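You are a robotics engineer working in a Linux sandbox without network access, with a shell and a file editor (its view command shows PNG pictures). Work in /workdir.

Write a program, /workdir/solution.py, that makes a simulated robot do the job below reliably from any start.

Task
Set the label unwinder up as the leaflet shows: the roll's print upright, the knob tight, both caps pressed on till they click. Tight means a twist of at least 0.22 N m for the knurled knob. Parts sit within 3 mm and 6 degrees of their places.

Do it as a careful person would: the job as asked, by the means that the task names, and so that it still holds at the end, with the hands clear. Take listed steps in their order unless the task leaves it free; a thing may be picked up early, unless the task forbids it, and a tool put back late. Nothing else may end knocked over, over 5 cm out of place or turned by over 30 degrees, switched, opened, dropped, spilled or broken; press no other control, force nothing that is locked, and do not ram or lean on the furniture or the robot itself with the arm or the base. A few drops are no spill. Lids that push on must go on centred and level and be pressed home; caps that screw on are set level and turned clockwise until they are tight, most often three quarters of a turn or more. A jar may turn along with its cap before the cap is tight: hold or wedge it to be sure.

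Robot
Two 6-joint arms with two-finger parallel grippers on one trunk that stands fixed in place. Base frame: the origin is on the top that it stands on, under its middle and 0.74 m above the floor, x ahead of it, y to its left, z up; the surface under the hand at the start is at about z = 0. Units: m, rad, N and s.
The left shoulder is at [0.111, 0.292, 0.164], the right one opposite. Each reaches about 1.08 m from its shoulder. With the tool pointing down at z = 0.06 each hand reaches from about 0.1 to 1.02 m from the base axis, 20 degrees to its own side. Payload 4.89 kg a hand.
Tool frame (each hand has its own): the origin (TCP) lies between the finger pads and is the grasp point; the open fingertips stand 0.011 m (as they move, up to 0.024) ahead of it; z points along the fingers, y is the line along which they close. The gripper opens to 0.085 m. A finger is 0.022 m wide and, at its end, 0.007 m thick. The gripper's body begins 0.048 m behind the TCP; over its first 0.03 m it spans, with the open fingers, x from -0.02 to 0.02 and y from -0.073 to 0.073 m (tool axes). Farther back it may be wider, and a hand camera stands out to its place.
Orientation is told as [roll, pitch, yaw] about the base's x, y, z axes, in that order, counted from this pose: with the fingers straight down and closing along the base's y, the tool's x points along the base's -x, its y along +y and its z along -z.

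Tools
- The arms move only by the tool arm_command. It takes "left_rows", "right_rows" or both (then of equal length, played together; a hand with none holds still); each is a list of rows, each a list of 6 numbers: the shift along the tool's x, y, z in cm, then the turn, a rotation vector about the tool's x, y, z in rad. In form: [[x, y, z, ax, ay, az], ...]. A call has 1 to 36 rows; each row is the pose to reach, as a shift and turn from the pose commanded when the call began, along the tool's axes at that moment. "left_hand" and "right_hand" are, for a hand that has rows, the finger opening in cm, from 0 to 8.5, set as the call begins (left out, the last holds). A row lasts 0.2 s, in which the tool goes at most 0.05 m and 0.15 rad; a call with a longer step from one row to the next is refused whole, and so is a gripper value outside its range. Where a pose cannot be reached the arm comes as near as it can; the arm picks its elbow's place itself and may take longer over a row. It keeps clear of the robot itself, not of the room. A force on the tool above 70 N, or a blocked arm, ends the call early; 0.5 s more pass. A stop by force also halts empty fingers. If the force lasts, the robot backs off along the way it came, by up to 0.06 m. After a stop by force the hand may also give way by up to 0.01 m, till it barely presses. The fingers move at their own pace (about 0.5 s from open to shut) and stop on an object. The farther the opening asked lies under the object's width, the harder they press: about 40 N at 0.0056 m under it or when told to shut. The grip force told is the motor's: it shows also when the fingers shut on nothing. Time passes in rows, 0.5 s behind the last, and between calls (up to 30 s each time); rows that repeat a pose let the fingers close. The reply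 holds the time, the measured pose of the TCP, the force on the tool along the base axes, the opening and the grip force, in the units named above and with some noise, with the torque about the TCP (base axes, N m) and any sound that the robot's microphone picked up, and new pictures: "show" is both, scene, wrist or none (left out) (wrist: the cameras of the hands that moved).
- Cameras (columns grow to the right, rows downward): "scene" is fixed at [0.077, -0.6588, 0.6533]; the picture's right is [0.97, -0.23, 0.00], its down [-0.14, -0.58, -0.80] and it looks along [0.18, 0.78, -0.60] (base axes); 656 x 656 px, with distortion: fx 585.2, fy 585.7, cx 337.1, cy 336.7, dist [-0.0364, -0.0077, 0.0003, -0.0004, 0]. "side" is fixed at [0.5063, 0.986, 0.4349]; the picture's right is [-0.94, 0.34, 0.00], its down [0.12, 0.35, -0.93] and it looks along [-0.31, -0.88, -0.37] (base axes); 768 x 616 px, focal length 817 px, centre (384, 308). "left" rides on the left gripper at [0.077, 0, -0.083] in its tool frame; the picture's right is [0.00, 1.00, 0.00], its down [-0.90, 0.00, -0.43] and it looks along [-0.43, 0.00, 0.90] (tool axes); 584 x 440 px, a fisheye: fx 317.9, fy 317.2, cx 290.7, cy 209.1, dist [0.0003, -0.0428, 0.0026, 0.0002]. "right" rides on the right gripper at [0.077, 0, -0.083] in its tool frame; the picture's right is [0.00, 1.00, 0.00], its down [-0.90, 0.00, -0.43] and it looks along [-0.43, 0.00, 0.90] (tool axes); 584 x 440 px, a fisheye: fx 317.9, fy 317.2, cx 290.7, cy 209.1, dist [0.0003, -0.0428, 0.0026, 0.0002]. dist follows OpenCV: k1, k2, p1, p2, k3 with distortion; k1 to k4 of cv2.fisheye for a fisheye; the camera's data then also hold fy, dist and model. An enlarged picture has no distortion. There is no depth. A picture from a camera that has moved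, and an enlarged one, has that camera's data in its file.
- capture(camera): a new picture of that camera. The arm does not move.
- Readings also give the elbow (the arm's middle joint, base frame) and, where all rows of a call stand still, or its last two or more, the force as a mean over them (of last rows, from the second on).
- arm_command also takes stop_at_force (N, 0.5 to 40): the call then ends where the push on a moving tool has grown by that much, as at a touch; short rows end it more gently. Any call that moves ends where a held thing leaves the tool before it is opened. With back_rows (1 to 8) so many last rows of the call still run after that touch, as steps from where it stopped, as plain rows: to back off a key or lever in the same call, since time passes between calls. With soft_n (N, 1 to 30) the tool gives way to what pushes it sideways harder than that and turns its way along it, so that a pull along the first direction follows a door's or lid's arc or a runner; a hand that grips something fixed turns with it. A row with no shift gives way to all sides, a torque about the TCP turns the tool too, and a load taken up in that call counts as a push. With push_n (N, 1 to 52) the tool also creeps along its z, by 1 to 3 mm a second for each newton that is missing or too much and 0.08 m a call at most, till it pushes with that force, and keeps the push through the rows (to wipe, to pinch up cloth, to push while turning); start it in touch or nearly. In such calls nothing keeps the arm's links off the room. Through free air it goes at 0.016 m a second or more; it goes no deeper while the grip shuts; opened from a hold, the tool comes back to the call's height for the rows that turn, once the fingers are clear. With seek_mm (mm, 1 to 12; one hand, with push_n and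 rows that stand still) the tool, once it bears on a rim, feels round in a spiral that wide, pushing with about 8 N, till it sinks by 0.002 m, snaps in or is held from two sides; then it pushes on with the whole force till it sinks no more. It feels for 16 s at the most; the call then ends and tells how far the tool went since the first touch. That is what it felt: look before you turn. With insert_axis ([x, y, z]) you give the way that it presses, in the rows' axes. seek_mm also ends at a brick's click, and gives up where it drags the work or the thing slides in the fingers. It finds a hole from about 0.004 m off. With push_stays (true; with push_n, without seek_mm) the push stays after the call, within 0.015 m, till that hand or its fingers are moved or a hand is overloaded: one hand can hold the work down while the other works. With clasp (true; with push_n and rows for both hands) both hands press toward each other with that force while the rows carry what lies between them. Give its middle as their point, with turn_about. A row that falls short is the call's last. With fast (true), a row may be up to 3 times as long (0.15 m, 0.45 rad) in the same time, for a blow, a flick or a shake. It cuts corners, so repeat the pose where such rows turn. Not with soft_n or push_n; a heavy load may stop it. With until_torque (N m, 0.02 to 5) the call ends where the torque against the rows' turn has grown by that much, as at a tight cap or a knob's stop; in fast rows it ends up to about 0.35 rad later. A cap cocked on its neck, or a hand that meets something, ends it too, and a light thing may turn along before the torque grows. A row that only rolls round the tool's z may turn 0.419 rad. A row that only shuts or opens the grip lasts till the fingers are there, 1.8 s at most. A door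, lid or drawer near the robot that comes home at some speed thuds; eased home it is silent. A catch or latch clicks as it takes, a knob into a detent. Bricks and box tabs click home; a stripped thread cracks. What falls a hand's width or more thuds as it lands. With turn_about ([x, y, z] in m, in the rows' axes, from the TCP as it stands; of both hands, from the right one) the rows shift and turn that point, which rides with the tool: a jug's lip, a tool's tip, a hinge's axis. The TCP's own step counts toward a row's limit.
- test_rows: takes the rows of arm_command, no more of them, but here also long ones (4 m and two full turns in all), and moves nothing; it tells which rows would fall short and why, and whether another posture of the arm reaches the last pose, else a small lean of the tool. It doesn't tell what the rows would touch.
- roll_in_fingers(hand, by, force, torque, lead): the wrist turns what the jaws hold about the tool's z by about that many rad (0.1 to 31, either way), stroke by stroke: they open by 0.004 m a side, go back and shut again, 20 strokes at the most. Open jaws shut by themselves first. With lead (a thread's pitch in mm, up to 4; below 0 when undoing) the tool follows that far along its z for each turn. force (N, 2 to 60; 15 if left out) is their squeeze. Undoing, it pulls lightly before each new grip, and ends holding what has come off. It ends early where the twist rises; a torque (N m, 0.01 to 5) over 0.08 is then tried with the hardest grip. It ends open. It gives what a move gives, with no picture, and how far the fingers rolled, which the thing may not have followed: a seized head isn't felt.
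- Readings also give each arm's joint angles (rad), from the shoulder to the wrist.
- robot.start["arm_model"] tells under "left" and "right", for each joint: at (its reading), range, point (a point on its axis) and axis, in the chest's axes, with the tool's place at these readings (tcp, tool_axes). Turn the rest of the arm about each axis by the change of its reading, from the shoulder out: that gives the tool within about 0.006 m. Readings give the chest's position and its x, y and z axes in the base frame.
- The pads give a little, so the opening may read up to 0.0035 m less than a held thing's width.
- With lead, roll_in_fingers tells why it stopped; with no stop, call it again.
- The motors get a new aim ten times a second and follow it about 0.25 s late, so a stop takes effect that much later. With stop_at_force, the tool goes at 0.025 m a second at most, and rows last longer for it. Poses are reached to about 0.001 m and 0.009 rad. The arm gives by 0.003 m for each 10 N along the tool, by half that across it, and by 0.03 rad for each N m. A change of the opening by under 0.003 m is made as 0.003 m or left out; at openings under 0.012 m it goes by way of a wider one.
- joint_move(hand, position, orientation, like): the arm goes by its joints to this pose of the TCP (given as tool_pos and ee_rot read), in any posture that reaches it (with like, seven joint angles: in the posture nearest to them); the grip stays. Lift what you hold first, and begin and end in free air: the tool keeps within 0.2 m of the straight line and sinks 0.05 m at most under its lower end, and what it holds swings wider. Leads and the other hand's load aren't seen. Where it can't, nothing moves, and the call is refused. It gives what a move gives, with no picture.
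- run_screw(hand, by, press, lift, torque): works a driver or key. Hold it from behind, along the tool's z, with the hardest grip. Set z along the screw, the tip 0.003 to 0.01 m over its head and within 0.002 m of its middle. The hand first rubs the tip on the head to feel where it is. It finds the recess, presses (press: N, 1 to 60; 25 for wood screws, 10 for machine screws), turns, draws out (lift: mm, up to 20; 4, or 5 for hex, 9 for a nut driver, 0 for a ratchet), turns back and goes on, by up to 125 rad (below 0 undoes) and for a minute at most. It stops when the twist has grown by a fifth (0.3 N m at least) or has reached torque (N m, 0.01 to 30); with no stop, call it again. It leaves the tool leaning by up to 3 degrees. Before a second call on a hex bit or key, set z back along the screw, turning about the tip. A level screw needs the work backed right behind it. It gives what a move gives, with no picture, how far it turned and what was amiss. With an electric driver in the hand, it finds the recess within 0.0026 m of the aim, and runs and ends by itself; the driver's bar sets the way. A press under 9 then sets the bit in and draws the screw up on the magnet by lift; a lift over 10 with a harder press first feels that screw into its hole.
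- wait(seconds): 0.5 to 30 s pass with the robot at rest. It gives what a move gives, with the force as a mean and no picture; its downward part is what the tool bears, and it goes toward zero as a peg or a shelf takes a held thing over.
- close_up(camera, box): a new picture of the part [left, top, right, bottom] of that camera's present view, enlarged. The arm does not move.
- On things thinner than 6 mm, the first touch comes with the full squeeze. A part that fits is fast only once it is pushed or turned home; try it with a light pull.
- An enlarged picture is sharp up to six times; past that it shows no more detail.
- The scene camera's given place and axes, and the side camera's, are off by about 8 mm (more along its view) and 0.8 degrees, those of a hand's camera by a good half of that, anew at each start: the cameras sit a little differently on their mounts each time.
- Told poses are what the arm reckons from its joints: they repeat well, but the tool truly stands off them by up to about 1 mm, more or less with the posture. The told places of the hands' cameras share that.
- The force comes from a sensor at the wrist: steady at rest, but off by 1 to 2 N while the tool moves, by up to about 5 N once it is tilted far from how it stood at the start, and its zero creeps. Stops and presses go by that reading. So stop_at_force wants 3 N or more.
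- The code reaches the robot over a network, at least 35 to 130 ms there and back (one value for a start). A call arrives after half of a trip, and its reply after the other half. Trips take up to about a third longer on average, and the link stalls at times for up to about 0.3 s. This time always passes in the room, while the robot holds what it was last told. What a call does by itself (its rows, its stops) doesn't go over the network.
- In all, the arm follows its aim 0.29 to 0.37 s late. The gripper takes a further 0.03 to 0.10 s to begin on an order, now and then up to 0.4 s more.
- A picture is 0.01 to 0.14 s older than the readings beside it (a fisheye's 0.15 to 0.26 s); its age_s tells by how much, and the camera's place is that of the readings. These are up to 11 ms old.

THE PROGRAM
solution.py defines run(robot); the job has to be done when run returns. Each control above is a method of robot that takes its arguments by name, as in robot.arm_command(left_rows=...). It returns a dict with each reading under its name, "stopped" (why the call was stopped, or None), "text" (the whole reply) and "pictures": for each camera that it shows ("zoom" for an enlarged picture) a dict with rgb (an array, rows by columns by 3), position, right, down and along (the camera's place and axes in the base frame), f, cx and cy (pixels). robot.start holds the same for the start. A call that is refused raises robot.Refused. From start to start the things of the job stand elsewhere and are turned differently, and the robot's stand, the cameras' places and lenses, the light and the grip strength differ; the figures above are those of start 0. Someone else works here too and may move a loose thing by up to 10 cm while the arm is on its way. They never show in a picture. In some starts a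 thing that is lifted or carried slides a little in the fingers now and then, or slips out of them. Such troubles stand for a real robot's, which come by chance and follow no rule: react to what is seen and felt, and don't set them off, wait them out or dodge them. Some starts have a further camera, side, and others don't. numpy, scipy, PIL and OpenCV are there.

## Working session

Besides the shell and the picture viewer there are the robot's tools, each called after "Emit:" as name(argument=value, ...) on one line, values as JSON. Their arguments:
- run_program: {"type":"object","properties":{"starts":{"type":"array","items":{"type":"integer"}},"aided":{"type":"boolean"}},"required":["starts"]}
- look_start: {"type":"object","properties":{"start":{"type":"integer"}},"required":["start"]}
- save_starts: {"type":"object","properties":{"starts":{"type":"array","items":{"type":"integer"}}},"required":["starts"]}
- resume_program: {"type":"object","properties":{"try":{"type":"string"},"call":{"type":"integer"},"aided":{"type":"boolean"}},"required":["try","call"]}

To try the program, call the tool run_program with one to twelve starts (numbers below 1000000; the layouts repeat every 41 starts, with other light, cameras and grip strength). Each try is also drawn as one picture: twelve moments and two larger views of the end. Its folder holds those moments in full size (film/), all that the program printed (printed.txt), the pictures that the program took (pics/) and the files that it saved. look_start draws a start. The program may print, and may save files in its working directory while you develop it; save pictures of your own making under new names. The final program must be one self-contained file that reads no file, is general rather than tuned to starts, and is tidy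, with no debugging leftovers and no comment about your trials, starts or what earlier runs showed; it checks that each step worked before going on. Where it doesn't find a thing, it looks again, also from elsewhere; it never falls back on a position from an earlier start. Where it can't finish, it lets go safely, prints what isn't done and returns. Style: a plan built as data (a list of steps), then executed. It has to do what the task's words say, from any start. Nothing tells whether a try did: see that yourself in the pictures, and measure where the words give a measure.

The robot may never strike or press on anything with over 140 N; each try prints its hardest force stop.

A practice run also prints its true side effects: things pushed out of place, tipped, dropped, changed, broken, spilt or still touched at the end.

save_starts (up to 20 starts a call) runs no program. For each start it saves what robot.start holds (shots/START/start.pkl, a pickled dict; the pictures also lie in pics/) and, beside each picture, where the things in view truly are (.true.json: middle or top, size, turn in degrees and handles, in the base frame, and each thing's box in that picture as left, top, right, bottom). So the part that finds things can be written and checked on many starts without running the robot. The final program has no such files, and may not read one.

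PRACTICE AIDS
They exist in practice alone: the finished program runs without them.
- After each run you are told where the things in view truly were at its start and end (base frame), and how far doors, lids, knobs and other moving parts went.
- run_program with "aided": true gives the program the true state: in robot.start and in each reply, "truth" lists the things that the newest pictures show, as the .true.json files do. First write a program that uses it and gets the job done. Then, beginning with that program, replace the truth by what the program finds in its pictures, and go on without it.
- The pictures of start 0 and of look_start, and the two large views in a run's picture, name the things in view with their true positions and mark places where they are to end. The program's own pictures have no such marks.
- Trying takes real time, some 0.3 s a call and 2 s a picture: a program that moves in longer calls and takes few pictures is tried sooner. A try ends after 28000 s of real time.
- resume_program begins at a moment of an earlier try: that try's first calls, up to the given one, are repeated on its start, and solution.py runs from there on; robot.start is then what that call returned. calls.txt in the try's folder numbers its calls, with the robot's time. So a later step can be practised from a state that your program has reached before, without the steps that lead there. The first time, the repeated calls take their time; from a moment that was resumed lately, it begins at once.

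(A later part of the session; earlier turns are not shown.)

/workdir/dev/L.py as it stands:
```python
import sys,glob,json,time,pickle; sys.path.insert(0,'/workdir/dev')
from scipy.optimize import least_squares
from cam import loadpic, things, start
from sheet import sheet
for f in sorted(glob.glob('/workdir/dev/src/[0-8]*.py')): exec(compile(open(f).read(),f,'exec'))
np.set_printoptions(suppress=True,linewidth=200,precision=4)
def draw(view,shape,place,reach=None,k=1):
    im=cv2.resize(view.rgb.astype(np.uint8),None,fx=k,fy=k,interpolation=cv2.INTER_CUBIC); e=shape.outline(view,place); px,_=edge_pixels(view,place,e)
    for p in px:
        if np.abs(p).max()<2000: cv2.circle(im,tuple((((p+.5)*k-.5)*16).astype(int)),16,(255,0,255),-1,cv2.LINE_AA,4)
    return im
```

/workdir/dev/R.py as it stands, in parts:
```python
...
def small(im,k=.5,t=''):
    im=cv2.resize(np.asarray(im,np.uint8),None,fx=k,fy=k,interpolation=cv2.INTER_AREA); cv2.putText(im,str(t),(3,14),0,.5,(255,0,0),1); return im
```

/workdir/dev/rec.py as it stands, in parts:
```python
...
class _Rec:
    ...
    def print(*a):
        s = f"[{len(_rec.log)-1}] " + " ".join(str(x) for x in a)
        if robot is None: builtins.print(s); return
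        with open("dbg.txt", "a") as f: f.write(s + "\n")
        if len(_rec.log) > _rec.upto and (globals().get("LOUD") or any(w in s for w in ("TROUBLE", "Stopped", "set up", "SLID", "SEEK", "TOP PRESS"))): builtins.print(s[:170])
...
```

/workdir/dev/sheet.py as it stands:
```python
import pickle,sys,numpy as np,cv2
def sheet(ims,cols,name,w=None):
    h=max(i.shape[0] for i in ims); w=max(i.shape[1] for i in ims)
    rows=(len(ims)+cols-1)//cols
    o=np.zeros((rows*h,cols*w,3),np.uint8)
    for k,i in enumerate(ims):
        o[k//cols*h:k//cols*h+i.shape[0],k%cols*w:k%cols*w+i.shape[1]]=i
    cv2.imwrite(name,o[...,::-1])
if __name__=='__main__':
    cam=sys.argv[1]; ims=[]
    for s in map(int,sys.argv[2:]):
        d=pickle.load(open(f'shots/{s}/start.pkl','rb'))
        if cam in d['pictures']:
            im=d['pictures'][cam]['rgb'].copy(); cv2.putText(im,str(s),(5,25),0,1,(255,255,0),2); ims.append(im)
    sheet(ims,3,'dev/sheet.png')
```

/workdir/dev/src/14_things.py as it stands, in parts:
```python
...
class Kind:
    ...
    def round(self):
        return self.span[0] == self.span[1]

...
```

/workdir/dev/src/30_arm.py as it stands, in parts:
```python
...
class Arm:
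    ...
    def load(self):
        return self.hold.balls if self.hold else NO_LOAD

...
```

```bash
cd /workdir/dev/src; cat 60*.py 90*.py ../rec.py ../R.py ../ev.py ../slides.py ../H.py; ls /workdir /workdir/runs
```

```text
# ---------------------------------------------------------------- fastening
# Each begins with the part held just over its seat, or with an open hand over the part on its seat.

THREAD_PITCH = 1.25         # mm
KNOB_TORQUE = 0.33          # N m, well over the 0.22 that counts as tight


def short_of(arm, height):
    """How far the held part's foot is above that height."""
    return arm.hold.place_at(arm.pose)[2] - height


def clicked(arm):
    sounds = [sound for sound in arm.rig.sounds if sound in ("snap", "pop")]
    return sounds[-1:] == ["snap"]


def lower(fitter, arm, height, slack, force):
    """Lowers the held part till it bears within slack of that height, feeling for the way in if need be."""
    for _ in range(3):
        touched = arm.probe(shifted(arm.pose, -(short_of(arm, height) + 0.004) * UP), force)
        touched = touched or arm.read("contact_force")[2] > 0.7 * force
        print("   lower", touched, round(short_of(arm, height) * 1000, 1), arm.rig.reply.get("heard"))  #DBG
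        if clicked(arm):
            return
        if not holds(arm) or not touched or short_of(arm, height) > slack:
            fitter.check_hold(arm)
        if short_of(arm, height) < -0.0035:
            break
        if touched and short_of(arm, height) < slack:
            return
        if touched:
            arm.command([arm.pose] * 3, push_n=force + 2, seek_mm=4, insert_axis=(-UP @ arm.axes).tolist())
            print("   SEEK", round(short_of(arm, height) * 1000, 1), arm.rig.reply["stopped"])  #DBG
    raise Trouble(f"the {arm.hold.part.name} does not go on")


def slide_on(fitter, arm, step):
    if arm.hold:
        lower(fitter, arm, step.home, 0.0018, 8)
        fitter.let_go(arm)


def press_on(fitter, arm, step):
    """Presses a cap on till it clicks: in the fingers, and if that is not enough, from above."""
    if arm.hold:
        lower(fitter, arm, step.home, 0.005, 14)
        fitter.let_go(arm)
    if clicked(arm):
        return
    top = step.place(arm)[:3] + step.part.kind.height * UP
    pose = backed_off(np.r_[top, arm.pose[3:]], fingertip(0))
    arm.grip(0)
    arm.move(shifted(pose, 0.02 * UP))
    arm.probe(shifted(pose, -0.015 * UP), 32)
    print("   TOP PRESS", (arm.pose - pose)[2], arm.read("contact_force"), arm.rig.sounds)  #DBG
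    arm.move(shifted(pose, 0.05 * UP))
    arm.grip(step.part.kind.width + SLACK)
    if not clicked(arm):
        raise Trouble(f"the {step.part.name} does not click")


def screw_on(fitter, arm, step):
    """Sets the knob on its thread and turns it till it is tight."""
    kind = step.part.kind
    if arm.hold:
        lower(fitter, arm, step.mouth - 0.003, 0.0018, 5)
    else:
        place = fitter.seen_at_seat(arm, step)
        if place is None or arm.probe(grip_pose(arm, kind, np.r_[step.place(arm)[:2], place[2:]], arm.pose[3], 0), 5):
            raise Trouble(f"the fingers do not get round the {step.part.name}")
        arm.hold = Hold.of(step.part, place, arm.pose)
    for _ in range(3):
        reply = arm.rig.call("roll_in_fingers", hand=arm.name, by=28, force=20, torque=KNOB_TORQUE, lead=THREAD_PITCH)
        print("   roll", reply["fingers rolled"], reply["stopped"], round(short_of(arm, step.home) * 1000, 1))  #DBG
        if reply["stopped"] or short_of(arm, step.home) < -0.003:
            break
    arm.grip(kind.width - 0.008)
    before = arm.pose
    twisted = arm.command([before - [0, 0, 0, 0.02 * row, 0] for row in range(1, 11)], until_torque=0.9 * KNOB_TORQUE)
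    print("   twist", twisted["stopped"], (arm.pose - before)[3], arm.read("wrist_torque"))  #DBG
    tight = "torque" in (twisted["stopped"] or "")
    if tight and short_of(arm, step.home) > 0.004:
        arm.rig.call("roll_in_fingers", hand=arm.name, by=-28, force=20, lead=-THREAD_PITCH)
        raise Trouble(f"the {step.part.name} sat askew on its thread")
    fitter.let_go(arm)
    if not tight:
        raise Trouble(f"the {step.part.name} does not come tight")


# ---------------------------------------------------------------- the job

PLAN = [
    # part, its kind, its seat, its foot's height at the seat's mouth and at home, how it goes on, most lean
    ("hub flange", HUB, SPINDLE, SPINDLE_TOP, COLLAR_TOP, slide_on, 0.3),
    ("label roll", ROLL, SPINDLE, SPINDLE_TOP, 0.019, slide_on, 0.3),
    ("cover flange", COVER, SPINDLE, SPINDLE_TOP, 0.066, slide_on, 0.3),
    ("knob", KNOB, SPINDLE, SPINDLE_TOP, 0.084, screw_on, 0.0),
    ("white roller", WHITE_ROLLER, WHITE_PIN, PIN_TOP, COLLAR_TOP, slide_on, 0.3),
    ("blue roller", BLUE_ROLLER, BLUE_PIN, PIN_TOP, COLLAR_TOP, slide_on, 0.3),
    ("white roller's cap", CAP, WHITE_PIN, PIN_TOP, 0.0665, press_on, 0.15),
    ("blue roller's cap", CAP, BLUE_PIN, PIN_TOP, 0.0665, press_on, 0.15),
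    ("peel plate", PEEL_PLATE, SLOT, SLOT_TOP, PLATE_TOP, slide_on, 0.5),
]
ATTEMPTS = 5


def carry_out(fitter, step):
    fitter.rig.sounds.clear()
    for attempt in range(ATTEMPTS):
        try:
            arm = fitter.recover(step) if attempt else None
            if arm is None:
                arm = fitter.fetch(step)
                fitter.present(arm, step)
            step.fasten(fitter, arm, step)
            fitter.confirm(arm, step)
            return
        except Trouble as trouble:
            print(f"TROUBLE {trouble}")
            if "not to be seen" in str(trouble): break  #DBG
    raise Trouble(f"the {step.part.name} could not be fitted")


def run(robot):
    rig = Rig(robot)
    steps = [Step(Part(name, kind), *rest) for name, kind, *rest in PLAN]
    scene = Scene(rig, [step.part for step in steps])
    fitter = Fitter(scene)
    try:
        scene.survey()
        while steps:
            carry_out(fitter, steps[0])
            steps.pop(0)
        rig.left.retire()
        rig.right.retire()
        print("The label unwinder is set up.")
    except Trouble as trouble:
        print(f"Stopped: {trouble}. Not done: {', '.join(step.part.name for step in steps)}.")


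# ---- dev only
import pickle, os, time, traceback, builtins
np.set_printoptions(suppress=True, linewidth=200, precision=4)
def _pack(r):
    r = dict(r)
    if r.get("pictures"):
        r["pictures"] = {k: {**v, "rgb": cv2.imencode(".png", np.asarray(v["rgb"]), [16, 1])[1]} for k, v in r["pictures"].items()}
    return r
def _unpack(r):
    r = dict(r)
    if r.get("pictures"):
        r["pictures"] = {k: {**v, "rgb": cv2.imdecode(v["rgb"], 1)} for k, v in r["pictures"].items()}
    return r
class _Done(BaseException): pass
class _Rec:
    def __init__(self, robot, replay=None, upto=None):
        self.robot, self.Refused = robot, (robot.Refused if robot else type("Refused", (Exception,), {}))
        self.old = pickle.load(open(replay, "rb")) if replay else None
        self.upto = (upto if upto is not None else len(self.old) - 1) if replay else 0
        self.start = _unpack(self.old[0][2]) if replay else robot.start
        self.log = [("start", {}, _pack(self.start))]
    def __getattr__(self, name):
        def call(**kw):
            n = len(self.log)
            if n <= self.upto:
                oname, okw, r = self.old[n]
                if oname != name:
                    print("REPLAY MISMATCH", n, oname, name); raise _Done()
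                self.log.append(self.old[n])
                if isinstance(r, str): raise self.Refused(r)
                return _unpack(r)
            if self.robot is None: raise _Done()
            try: r = getattr(self.robot, name)(**kw)
            except self.Refused as e:
                self.log.append((name, kw, str(e))); raise
            self.log.append((name, kw, _pack(r)))
            return r
        return call
_run = run
def run(robot, replay=globals().get("REPLAY"), upto=globals().get("UPTO")):
    global _rec, print
    _rec = _Rec(robot, replay, upto)
    def print(*a):
        s = f"[{len(_rec.log)-1}] " + " ".join(str(x) for x in a)
        if robot is None: builtins.print(s); return
        with open("dbg.txt", "a") as f: f.write(s + "\n")
        if len(_rec.log) > _rec.upto and (globals().get("LOUD") or any(w in s for w in ("TROUBLE", "Stopped", "set up", "SLID", "SEEK", "TOP PRESS"))): builtins.print(s[:170])
    try: _run(_rec)
    except _Done: pass
    except Exception: builtins.print(traceback.format_exc()[-1500:])
    finally:
        if robot is not None: pickle.dump(_rec.log, open("log.pkl", "wb"))
from L import *
exec(open('/workdir/dev/rec.py').read().split('_run = run')[0].replace('import pickle, os, time,','import pickle, os,'))
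class Log:
    def __init__(s,run):
        s.dir=sorted(glob.glob(f'/workdir/runs/{run}'))[-1]; s.log=pickle.load(open(s.dir+'/log.pkl','rb'))
        class FR: start=_unpack(s.log[0][2])
        s.rig=Rig(FR)
        import re,os
        for l in (open(s.dir+'/dbg.txt') if os.path.exists(s.dir+'/dbg.txt') else []):
            if 'CAL' in l:
                A=getattr(s.rig,l.split()[2]); v=[np.array(x.split(),float) for x in re.findall(r'\[([-\d. e+]+)\]',l)]
                A.plate=placing(v[1][0],v[1][1],0,v[1][2]); A.mount=v[2]
    def at(s,i):
        s.rig.reply=[r for n,k,r in s.log[:i+1] if not isinstance(r,str) and 'left_tool_pos' in r][-1]
    def arm(s,i):
        k=s.log[i][1]; return getattr(s.rig,k.get('camera') or k.get('hand') or ('left' if 'left_rows' in k else 'right'))
    def view(s,i):
        s.at(i); return s.arm(i).view_of(list(_unpack(s.log[i][2])['pictures'].values())[0])
    def idx(s,*names): return [i for i,e in enumerate(s.log) if e[0] in names]
    def truth(s,i,name): return [t for t in s.log[i][2].get('truth',[]) if name in t['name']]
def small(im,k=.5,t=''):
    im=cv2.resize(np.asarray(im,np.uint8),None,fx=k,fy=k,interpolation=cv2.INTER_AREA); cv2.putText(im,str(t),(3,14),0,.5,(255,0,0),1); return im
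from R import *
import sys
G=Log(sys.argv[1]); a,b=int(sys.argv[2]),int(sys.argv[3]); names=sys.argv[4:]
for i in range(a,min(b+1,len(G.log))):
    n,k,r=G.log[i]
    if isinstance(r,str): print(i,n,'REFUSED',r[:100]); continue
    if 'left_tool_pos' not in r: continue
    G.at(i); A=G.arm(i); P=A.pose
    T=[t for t in r.get('truth',[]) if any(x in t['name'] for x in names)]
    if len(T)>1 and len(names)==1: T=[min(T,key=lambda t:norm(np.array(t['centre'])-P[:3]))]
    print(i,A.name[0],len(k.get(A.name+'_rows',[])) or n,{x:(round(v,1) if isinstance(v,float) else v) for x,v in k.items() if 'rows' not in x and 'axis' not in x} or '',P.round(4),'w',A.opening,A.read('grasp_force'),A.read('contact_force'),str(r.get('stopped') or '').split(': ')[-1][:36],r.get('heard') or '',*[(t['centre'],t['tilt']) for t in T])
from R import *
import sys
# prints changes of the true pose of the held thing in the hand frame
for run in sys.argv[1:]:
    G=Log(run); last=None; print('==',G.dir[-14:])
    for i,(n,k,r) in enumerate(G.log):
        if isinstance(r,str) or 'left_tool_pos' not in r or i==0 or i>600: continue
        G.at(i); A=G.arm(i); P=A.pose
        if A.read('grasp_force')<10 or n=='roll_in_fingers' or A.opening<.001:
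            if last is not None and 'left the tool' in str(r['stopped']): print(i,'LEFT',last[0],'tcp',P[:3],[(t['centre'],t['tilt']) for t in r['truth'] if t['name']==last[0]],r.get('heard'))
            last=None; continue
        T=[t for t in r['truth'] if norm(np.array(t['centre'])-P[:3])<.05 and min(abs(np.array(t['size'][:2])-A.opening).min(),abs(A.opening-.0245) if 'hub' in t['name'] else 1,abs(A.opening-.032) if 'cover' in t['name'] else 1)<.004]
        if not T: continue
        t=min(T,key=lambda t:norm(np.array(t['centre'])-P[:3])); d=(np.array(t['centre'])-P[:3])@hand_axes(P)*1000
        if last is None: last=(t['name'],d,t['tilt'],d)
        if norm(d-last[1])>1.6 or abs(t['tilt']-last[2])>2:
            print(i,t['name'],'total',(d-last[3]).round(1),'tilt',t['tilt'],'z',P[2].round(3),'rows',len(k.get(A.name+'_rows',[])),[x for x in k if 'rows' not in x],str(r['stopped'])[25:60],r.get('heard','')); last=(t['name'],d,t['tilt'],last[3])
from R import *
KINDS={'hub':HUB,'roll ':ROLL,'cover':COVER,'knob':KNOB,'guide':WHITE_ROLLER,'cap':CAP,'peel':PEEL_PLATE}
def kind_of(name):
    for k,v in KINDS.items():
        if k in name+' ' : return k.strip(),v
    return None,None
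def held_views(run):
    """yield (G,i,view,arm,kindname,kind,true place, first)"""
    G=Log(run); prev=None
    for i in G.idx('close_up'):
        if i>600: break
        G.at(i); A=G.arm(i); P=A.pose
        if A.read('grasp_force')<10 or A.opening<.001: prev=None; continue
        T=[t for t in G.log[i][2]['truth'] if kind_of(t['name'])[1] and norm(np.array(t['centre'])-P[:3])<.05 and abs(kind_of(t['name'])[1].width-A.opening)<.004]
        if not T: continue
        t=min(T,key=lambda t:norm(np.array(t['centre'])-P[:3])); kn,K=kind_of(t['name'])
        place=np.array([*t['centre'][:2],t['centre'][2]-K.height/2,0,0,P[3]])
        yield G,i,G.view(i),A,kn,K,place,t,prev!=t['name']
        prev=t['name']
/workdir:
__pycache__
dev
pics
runs
shots
solution.py
start0

/workdir/runs:
003_start0
004_start0
005_start0
006_start0
007_start0
008_start0
008_start1
008_start11
008_start12
008_start15
008_start2
008_start22
008_start3
008_start4
008_start8
009_start0
010_start0
011_start0
012_start0
013_start0
014_start0
015_start0
016_start1
016_start2
016_start3
016_start4
016_start5
016_start6
017_start1
017_start2
017_start3
017_start5
017_start6
017_start7
018_start3
019_start3
020_start3
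```

View /workdir/start0/pics/000_scene.png

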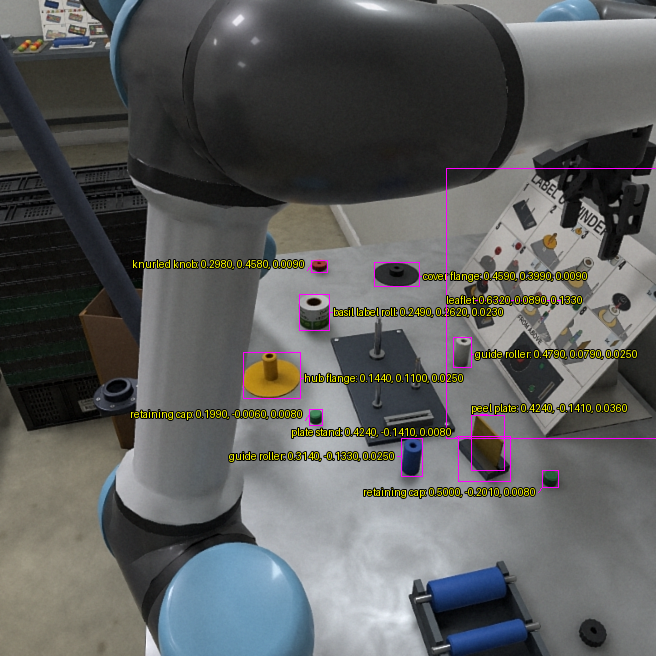

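```bash
cd /workdir; cat dev/L.py; ls runs/017_start3 shots | head -70; cat runs/017_start5/dbg.txt | cut -c1-170 | head -80; nproc; free -g
```

```text
import sys,glob,json,time,pickle; sys.path.insert(0,'/workdir/dev')
from scipy.optimize import least_squares
from cam import loadpic, things, start
from sheet import sheet
for f in sorted(glob.glob('/workdir/dev/src/[0-8]*.py')): exec(compile(open(f).read(),f,'exec'))
np.set_printoptions(suppress=True,linewidth=200,precision=4)
def draw(view,shape,place,reach=None,k=1):
    im=cv2.resize(view.rgb.astype(np.uint8),None,fx=k,fy=k,interpolation=cv2.INTER_CUBIC); e=shape.outline(view,place); px,_=edge_pixels(view,place,e)
    for p in px:
        if np.abs(p).max()<2000: cv2.circle(im,tuple((((p+.5)*k-.5)*16).astype(int)),16,(255,0,255),-1,cv2.LINE_AA,4)
    return im
runs/017_start3:
calls.txt
dbg.txt
film
film.png
log.pkl
pics
printed.txt
solution.py

shots:
0
1
10
11
12
13
14
15
16
17
18
19
2
20
21
22
23
24
25
26
27
28
29
3
30
31
32
33
34
35
36
37
38
39
4
5
6
7
8
9
[55] CAL left 4 [ 0.2849  0.0045 -1.5697] [-0.0025  0.0017 -0.0163 -0.0062 -0.0013  0.0027] 0.72
[72] CAL right 4 [ 0.2843  0.0047 -1.5712] [-0.002  -0.0048 -0.0033  0.0003 -0.0005  0.0016] 0.62
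[75] hub flange right [0.0855 0.1616 0.0455 1.0472 0.    ]
[77]    measure [0.0847 0.164  0.    ] 0.71
[80]    measure [0.0849 0.1639 1.0472] 0.73
[81]    closed 0.024 21.5
[82]    measure [0.0843 0.1645 1.047 ] 0.72
[86]    hold [-0.2  0.   0.1] 0.2 0.1 [0.88 0.75 0.79] 
[88]    lower True -0.2 None
[91]    at seat [-0.6  0.6 -0.1 -2.2  0.   0. ] 0.49
[99] label roll left [ 0.468   0.4201  0.0388 -0.      0.    ]
[101]    measure [0.4682 0.4217 0.    ] 0.84
[104]    measure [ 0.468   0.4215 -0.    ] 0.72
[105]    closed 0.0572 21.3
[106]    measure [ 0.468   0.4218 -0.002 ] 0.76
[110]    hold [0.5 0.  0.1] -0.0 0.6 [0.87 0.62 0.79] 
[112]    lower True -0.4 None
[115]    at seat [ 0.6 -1.2 -0.5 -5.5 -1.7  0. ] 0.8
[118] cover flange left [ 0.273   0.2306  0.0284 -0.2618  0.    ]
[120]    measure [0.2748 0.2336 0.    ] 0.63
[123]    measure [ 0.2746  0.2334 -0.2618] 0.65
[124]    closed 0.0317 21.7
[125]    measure [ 0.2754  0.2343 -0.262 ] 0.69
[126] TROUBLE the left arm was stopped on its way: stopped in row 7 (left hand): the held thing left the tool; the commanded pose is now the measured one
[132]    at seat [ 0.   0.4  1.  -1.1 13.4  0. ] 0.16
[173] cover flange right [0.273  0.232  0.0284 0.7854 0.    ]
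[175]    measure [0.2748 0.2342 0.    ] 0.52
[178]    measure [0.275  0.2346 0.7854] 0.56
[179]    closed 0.0312 21.5
[180]    measure [0.2745 0.2351 0.785 ] 0.45
[184]    hold [-0.1  0.  -0.2] 0.1 0.2 [0.64 0.44 0.68] 
[186]    lower True -0.1 None
[189]    at seat [-0.8  0.   0.2 -8.4 -2.8  0. ] 0.53
[192] knob right [ 0.4275 -0.0347  0.0258  0.5236  0.    ]
[194]    measure [ 0.4305 -0.0307  0.    ] 0.71
[197]    measure [ 0.4308 -0.0307  0.5236] 0.62
[198]    closed 0.0332 21.5
[199]    measure [ 0.4311 -0.0303  0.527 ] 0.61
[203]    hold [-0.2  0.   0.2] 0.5 0.1 [0.7  0.66 0.72] 
[205]    lower True 0.4 None
[206]    roll 18.326 None 3.9
[207]    roll 15.708 None 1.1
[208]    roll 3.927 the twist at the wrist rose to the torque asked for -0.2
[210]    twist stopped in row 3 (right hand): the torque grew by the amount asked; the commanded pose is now the measured one -0.014000000000000457 [ 0.11 -0.09 -0.26]
[213]    at seat [ 0.   0.4 -0.6  2.7  1.9  0. ] 0.68
[222] white roller left [ 0.201  -0.2365  0.0434 -1.0472  0.    ]
[224]    measure [ 0.2038 -0.2347  0.    ] 0.81
[227]    measure [ 0.2038 -0.2342 -1.0472] 0.8
[228]    closed 0.0253 21.0
[229]    measure [ 0.2039 -0.2342 -1.047 ] 0.64
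[233]    hold [0.3 0.  0.4] 0.0 0.7 [0.66 0.72 0.85] 
[235]    lower True -0.1 None
[238]    at seat [ 0.7 -0.1  0.9 -2.7  2.8  0. ] 0.92
[241] blue roller left [ 0.3272 -0.2006  0.0434 -0.5236  0.    ]
[243]    measure [ 0.3281 -0.2018  0.    ] 0.96
[246]    measure [ 0.3277 -0.2013 -0.5236] 0.93
[247]    closed 0.026 21.0
[248]    measure [ 0.328  -0.2016 -0.525 ] 0.66
[252]    hold [-0.1  0.  -0.3] 0.0 0.4 [0.82 0.76 0.84] 
[254]    lower True -0.1 None
[257]    at seat [-0.2 -0.   0.2 -2.6  0.5  0. ] 0.9
[260] white roller's cap left [ 0.2855 -0.2702  0.0267 -0.7854  0.    ]
[262]    measure [ 0.2866 -0.2699  0.    ] 0.93
[265]    measure [ 0.2862 -0.2695 -0.7854] 0.97
[266]    closed 0.02 22.0
[267]    measure [ 0.2859 -0.2698 -0.789 ] 0.99
[271]    hold [ 0.   0.  -0.4] -0.1 0.3 [0.99 0.94 0.99] 
[273]    lower True -0.2 snap
[276]    at seat [ 0.1  0.5  0.6 -2.5 -0.9  0. ] 0.92
[279] blue roller's cap left [ 0.147  -0.0298  0.0267 -2.618   0.    ]
[281]    measure [ 0.1488 -0.0256  0.    ] 0.98
[284]    measure [ 0.1487 -0.0255 -2.618 ] 0.94
[285]    closed 0.0196 21.5
[286]    measure [ 0.1489 -0.0263 -2.621 ] 0.85
[290]    hold [ 0.3  0.  -0.4] -0.0 0.0 [0.85 0.91 0.97] 
[292]    lower True -0.1 snap
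[295]    at seat [-0.   0.4  0.2 -2.4  0.5  0. ] 0.94
[298] peel plate left [ 0.4025 -0.1687  0.0619 -1.2216  0.    ]
[302] peel plate left [ 0.4077 -0.1821  0.0619 -1.3016  0.    ]
[304]    measure [ 0.4097 -0.1865  1.883 ] 0.99
2
               total        used        free      shared  buff/cache   available
Mem:               3           0           3           0           0           3
Swap:              0           0           0
```

```bash
cd /workdir/dev; cat cam.py; cat > t.py <<'E'
from L import *
import collections
job=('base plate','hub flange','label roll','cover flange','knurled knob','guide roller','retaining cap','peel plate','plate stand','leaflet')
for s in range(40):
    T={}
    for f in glob.glob(f'/workdir/shots/{s}/**/*.true.json',recursive=True):
        j=json.load(open(f)); j=j if isinstance(j,list) else j.get('things',j)
        for t in j: T[(t['name'],tuple(t.get('centre',t.get('top'))))]=t
    P=[t for t in T.values() if 'base' in t['name'] and t['size'][2]>0.08]
    O=[t for t in T.values() if not any(k in t['name'] for k in job)]
    if s<3: print([(t['name'],t.get('centre'),t['size']) for t in T.values()])
    if P and O:
        py=P[0]['centre'][1]
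        O=[t for t in O if 'centre' in t and t['centre'][2]>0 and 0<t['centre'][0]<.8]
        print(s,py,[(t['name'][:14],round(t['centre'][1]-py+max(t['size'][:2])/2,2),round(t['centre'][2]+t['size'][2]/2,2)) for t in sorted(O,key=lambda t:-t['centre'][2]-t['size'][2]/2)[:2]], 'nearest',max([round(t['centre'][1]-py+max(t['size'][:2])/2,2) for t in O],default=None))
E
python3 t.py
```

```text
import numpy as np, cv2, json, glob, pickle
def project(c,P):
    P=np.asarray(P,float); d=P-np.asarray(c['position'])
    x=d@np.asarray(c['right']);y=d@np.asarray(c['down']);z=d@np.asarray(c['along'])
    fy=c.get('fy',c['f'])
    m=c.get('model')
    if m=='fisheye':
        r=np.hypot(x,y)+1e-12; th=np.arctan2(r,z); k=c['dist']
        t=th*(1+k[0]*th**2+k[1]*th**4+k[2]*th**6+k[3]*th**8)
        u,v=t*x/r,t*y/r
    else:
        u,v=x/z,y/z
        if m=='radial':
            k=c['dist']; r2=u*u+v*v; s=1+k[0]*r2+k[1]*r2**2+k[4]*r2**3
            u,v=u*s+2*k[2]*u*v+k[3]*(r2+2*u*u), v*s+k[2]*(r2+2*v*v)+2*k[3]*u*v
    return np.stack([c['f']*u+c['cx'],fy*v+c['cy']],-1)
def things(s):
    th={}
    for f in glob.glob(f'shots/{s}/pics/*.true.json'):
        for t in json.load(open(f))['things']:
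            th[(t['name'],tuple(t['centre']))]=t
    return list(th.values())
def start(s): return pickle.load(open(f'shots/{s}/start.pkl','rb'))
def warp(c,P):
    uv=project(c,P).astype(np.float32)
    return cv2.remap(c['rgb'],uv[...,0],uv[...,1],cv2.INTER_LINEAR)
def loadpic(f):
    c=json.load(open(f[:-4]+'.json')); c['rgb']=cv2.imread(f)[...,::-1].copy()
    for k in ('position','right','down','along'): c[k]=np.array(c[k])
    return c
[('hub flange', [0.144, 0.11, 0.025], [0.1, 0.1, 0.05]), ('basil label roll', [0.249, 0.262, 0.023], [0.058, 0.058, 0.046]), ('cover flange', [0.459, 0.399, 0.009], [0.1, 0.1, 0.018]), ('guide roller', [0.314, -0.133, 0.025], [0.026, 0.026, 0.05]), ('guide roller', [0.479, 0.079, 0.025], [0.026, 0.026, 0.05]), ('peel plate', [0.424, -0.141, 0.036], [0.06, 0.003, 0.06]), ('knurled knob', [0.298, 0.458, 0.009], [0.034, 0.034, 0.017]), ('retaining cap', [0.199, -0.006, 0.008], [0.02, 0.02, 0.016]), ('retaining cap', [0.5, -0.201, 0.008], [0.02, 0.02, 0.016]), ('leaflet', [0.632, 0.089, 0.133], [0.42, 0.193, 0.265]), ('plate stand', [0.424, -0.141, 0.008], [0.07, 0.04, 0.015])]
[('hub flange', [0.061, 0.21, 0.025], [0.1, 0.1, 0.05]), ('basil label roll', [0.384, 0.348, 0.023], [0.058, 0.058, 0.046]), ('cover flange', [0.256, 0.334, 0.009], [0.1, 0.1, 0.018]), ('guide roller', [0.227, -0.148, 0.025], [0.026, 0.026, 0.05]), ('guide roller', [0.387, 0.008, 0.025], [0.026, 0.026, 0.05]), ('peel plate', [0.296, -0.136, 0.036], [0.06, 0.003, 0.06]), ('knurled knob', [0.139, 0.092, 0.009], [0.034, 0.034, 0.017]), ('retaining cap', [0.426, -0.235, 0.008], [0.02, 0.02, 0.016]), ('retaining cap', [0.106, -0.047, 0.008], [0.02, 0.02, 0.016]), ('leaflet', [0.566, 0.222, 0.133], [0.42, 0.193, 0.265]), ('plate stand', [0.296, -0.136, 0.008], [0.07, 0.04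, 0.015])]
[('hub flange', [0.136, 0.043, 0.025], [0.1, 0.1, 0.05]), ('basil label roll', [0.219, 0.259, 0.023], [0.058, 0.058, 0.046]), ('cover flange', [0.569, 0.384, 0.009], [0.1, 0.1, 0.018]), ('guide roller', [0.283, -0.134, 0.025], [0.026, 0.026, 0.05]), ('guide roller', [0.358, -0.166, 0.025], [0.026, 0.026, 0.05]), ('peel plate', [0.449, -0.189, 0.036], [0.06, 0.003, 0.06]), ('knurled knob', [0.323, 0.326, 0.009], [0.034, 0.034, 0.017]), ('retaining cap', [0.443, -0.068, 0.008], [0.02, 0.02, 0.016]), ('retaining cap', [0.467, 0.02, 0.008], [0.02, 0.02, 0.016]), ('leaflet', [0.609, 0.053, 0.133], [0.42, 0.193, 0.265]), ('plate stand', [0.449, -0.189, 0.008], [0.07, 0.04, 0.015]), ('thick roller', [0.31, -0.342, 0.03], [0.034, 0.124, 0.034])]
```

```bash
cd /workdir/dev; cat sheet.py; cat > t.py <<'E'
from R import *
ims=[]
for s in (1,3,4,8,9,13,17,21,25,29,33,37):
    f=glob.glob(f'/workdir/shots/{s}/pics/*scene.png')[0]
    ims.append(small(cv2.imread(f)[...,::-1].copy(),.5,s))
sheet(ims,4,'o.png')
E
python3 t.py; ls -la o.png
```

```text
import pickle,sys,numpy as np,cv2
def sheet(ims,cols,name,w=None):
    h=max(i.shape[0] for i in ims); w=max(i.shape[1] for i in ims)
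    rows=(len(ims)+cols-1)//cols
    o=np.zeros((rows*h,cols*w,3),np.uint8)
    for k,i in enumerate(ims):
        o[k//cols*h:k//cols*h+i.shape[0],k%cols*w:k%cols*w+i.shape[1]]=i
    cv2.imwrite(name,o[...,::-1])
if __name__=='__main__':
    cam=sys.argv[1]; ims=[]
    for s in map(int,sys.argv[2:]):
        d=pickle.load(open(f'shots/{s}/start.pkl','rb'))
        if cam in d['pictures']:
            im=d['pictures'][cam]['rgb'].copy(); cv2.putText(im,str(s),(5,25),0,1,(255,255,0),2); ims.append(im)
    sheet(ims,3,'dev/sheet.png')
-rw-r--r-- 1 agent agent 2099640 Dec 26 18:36 o.png
```

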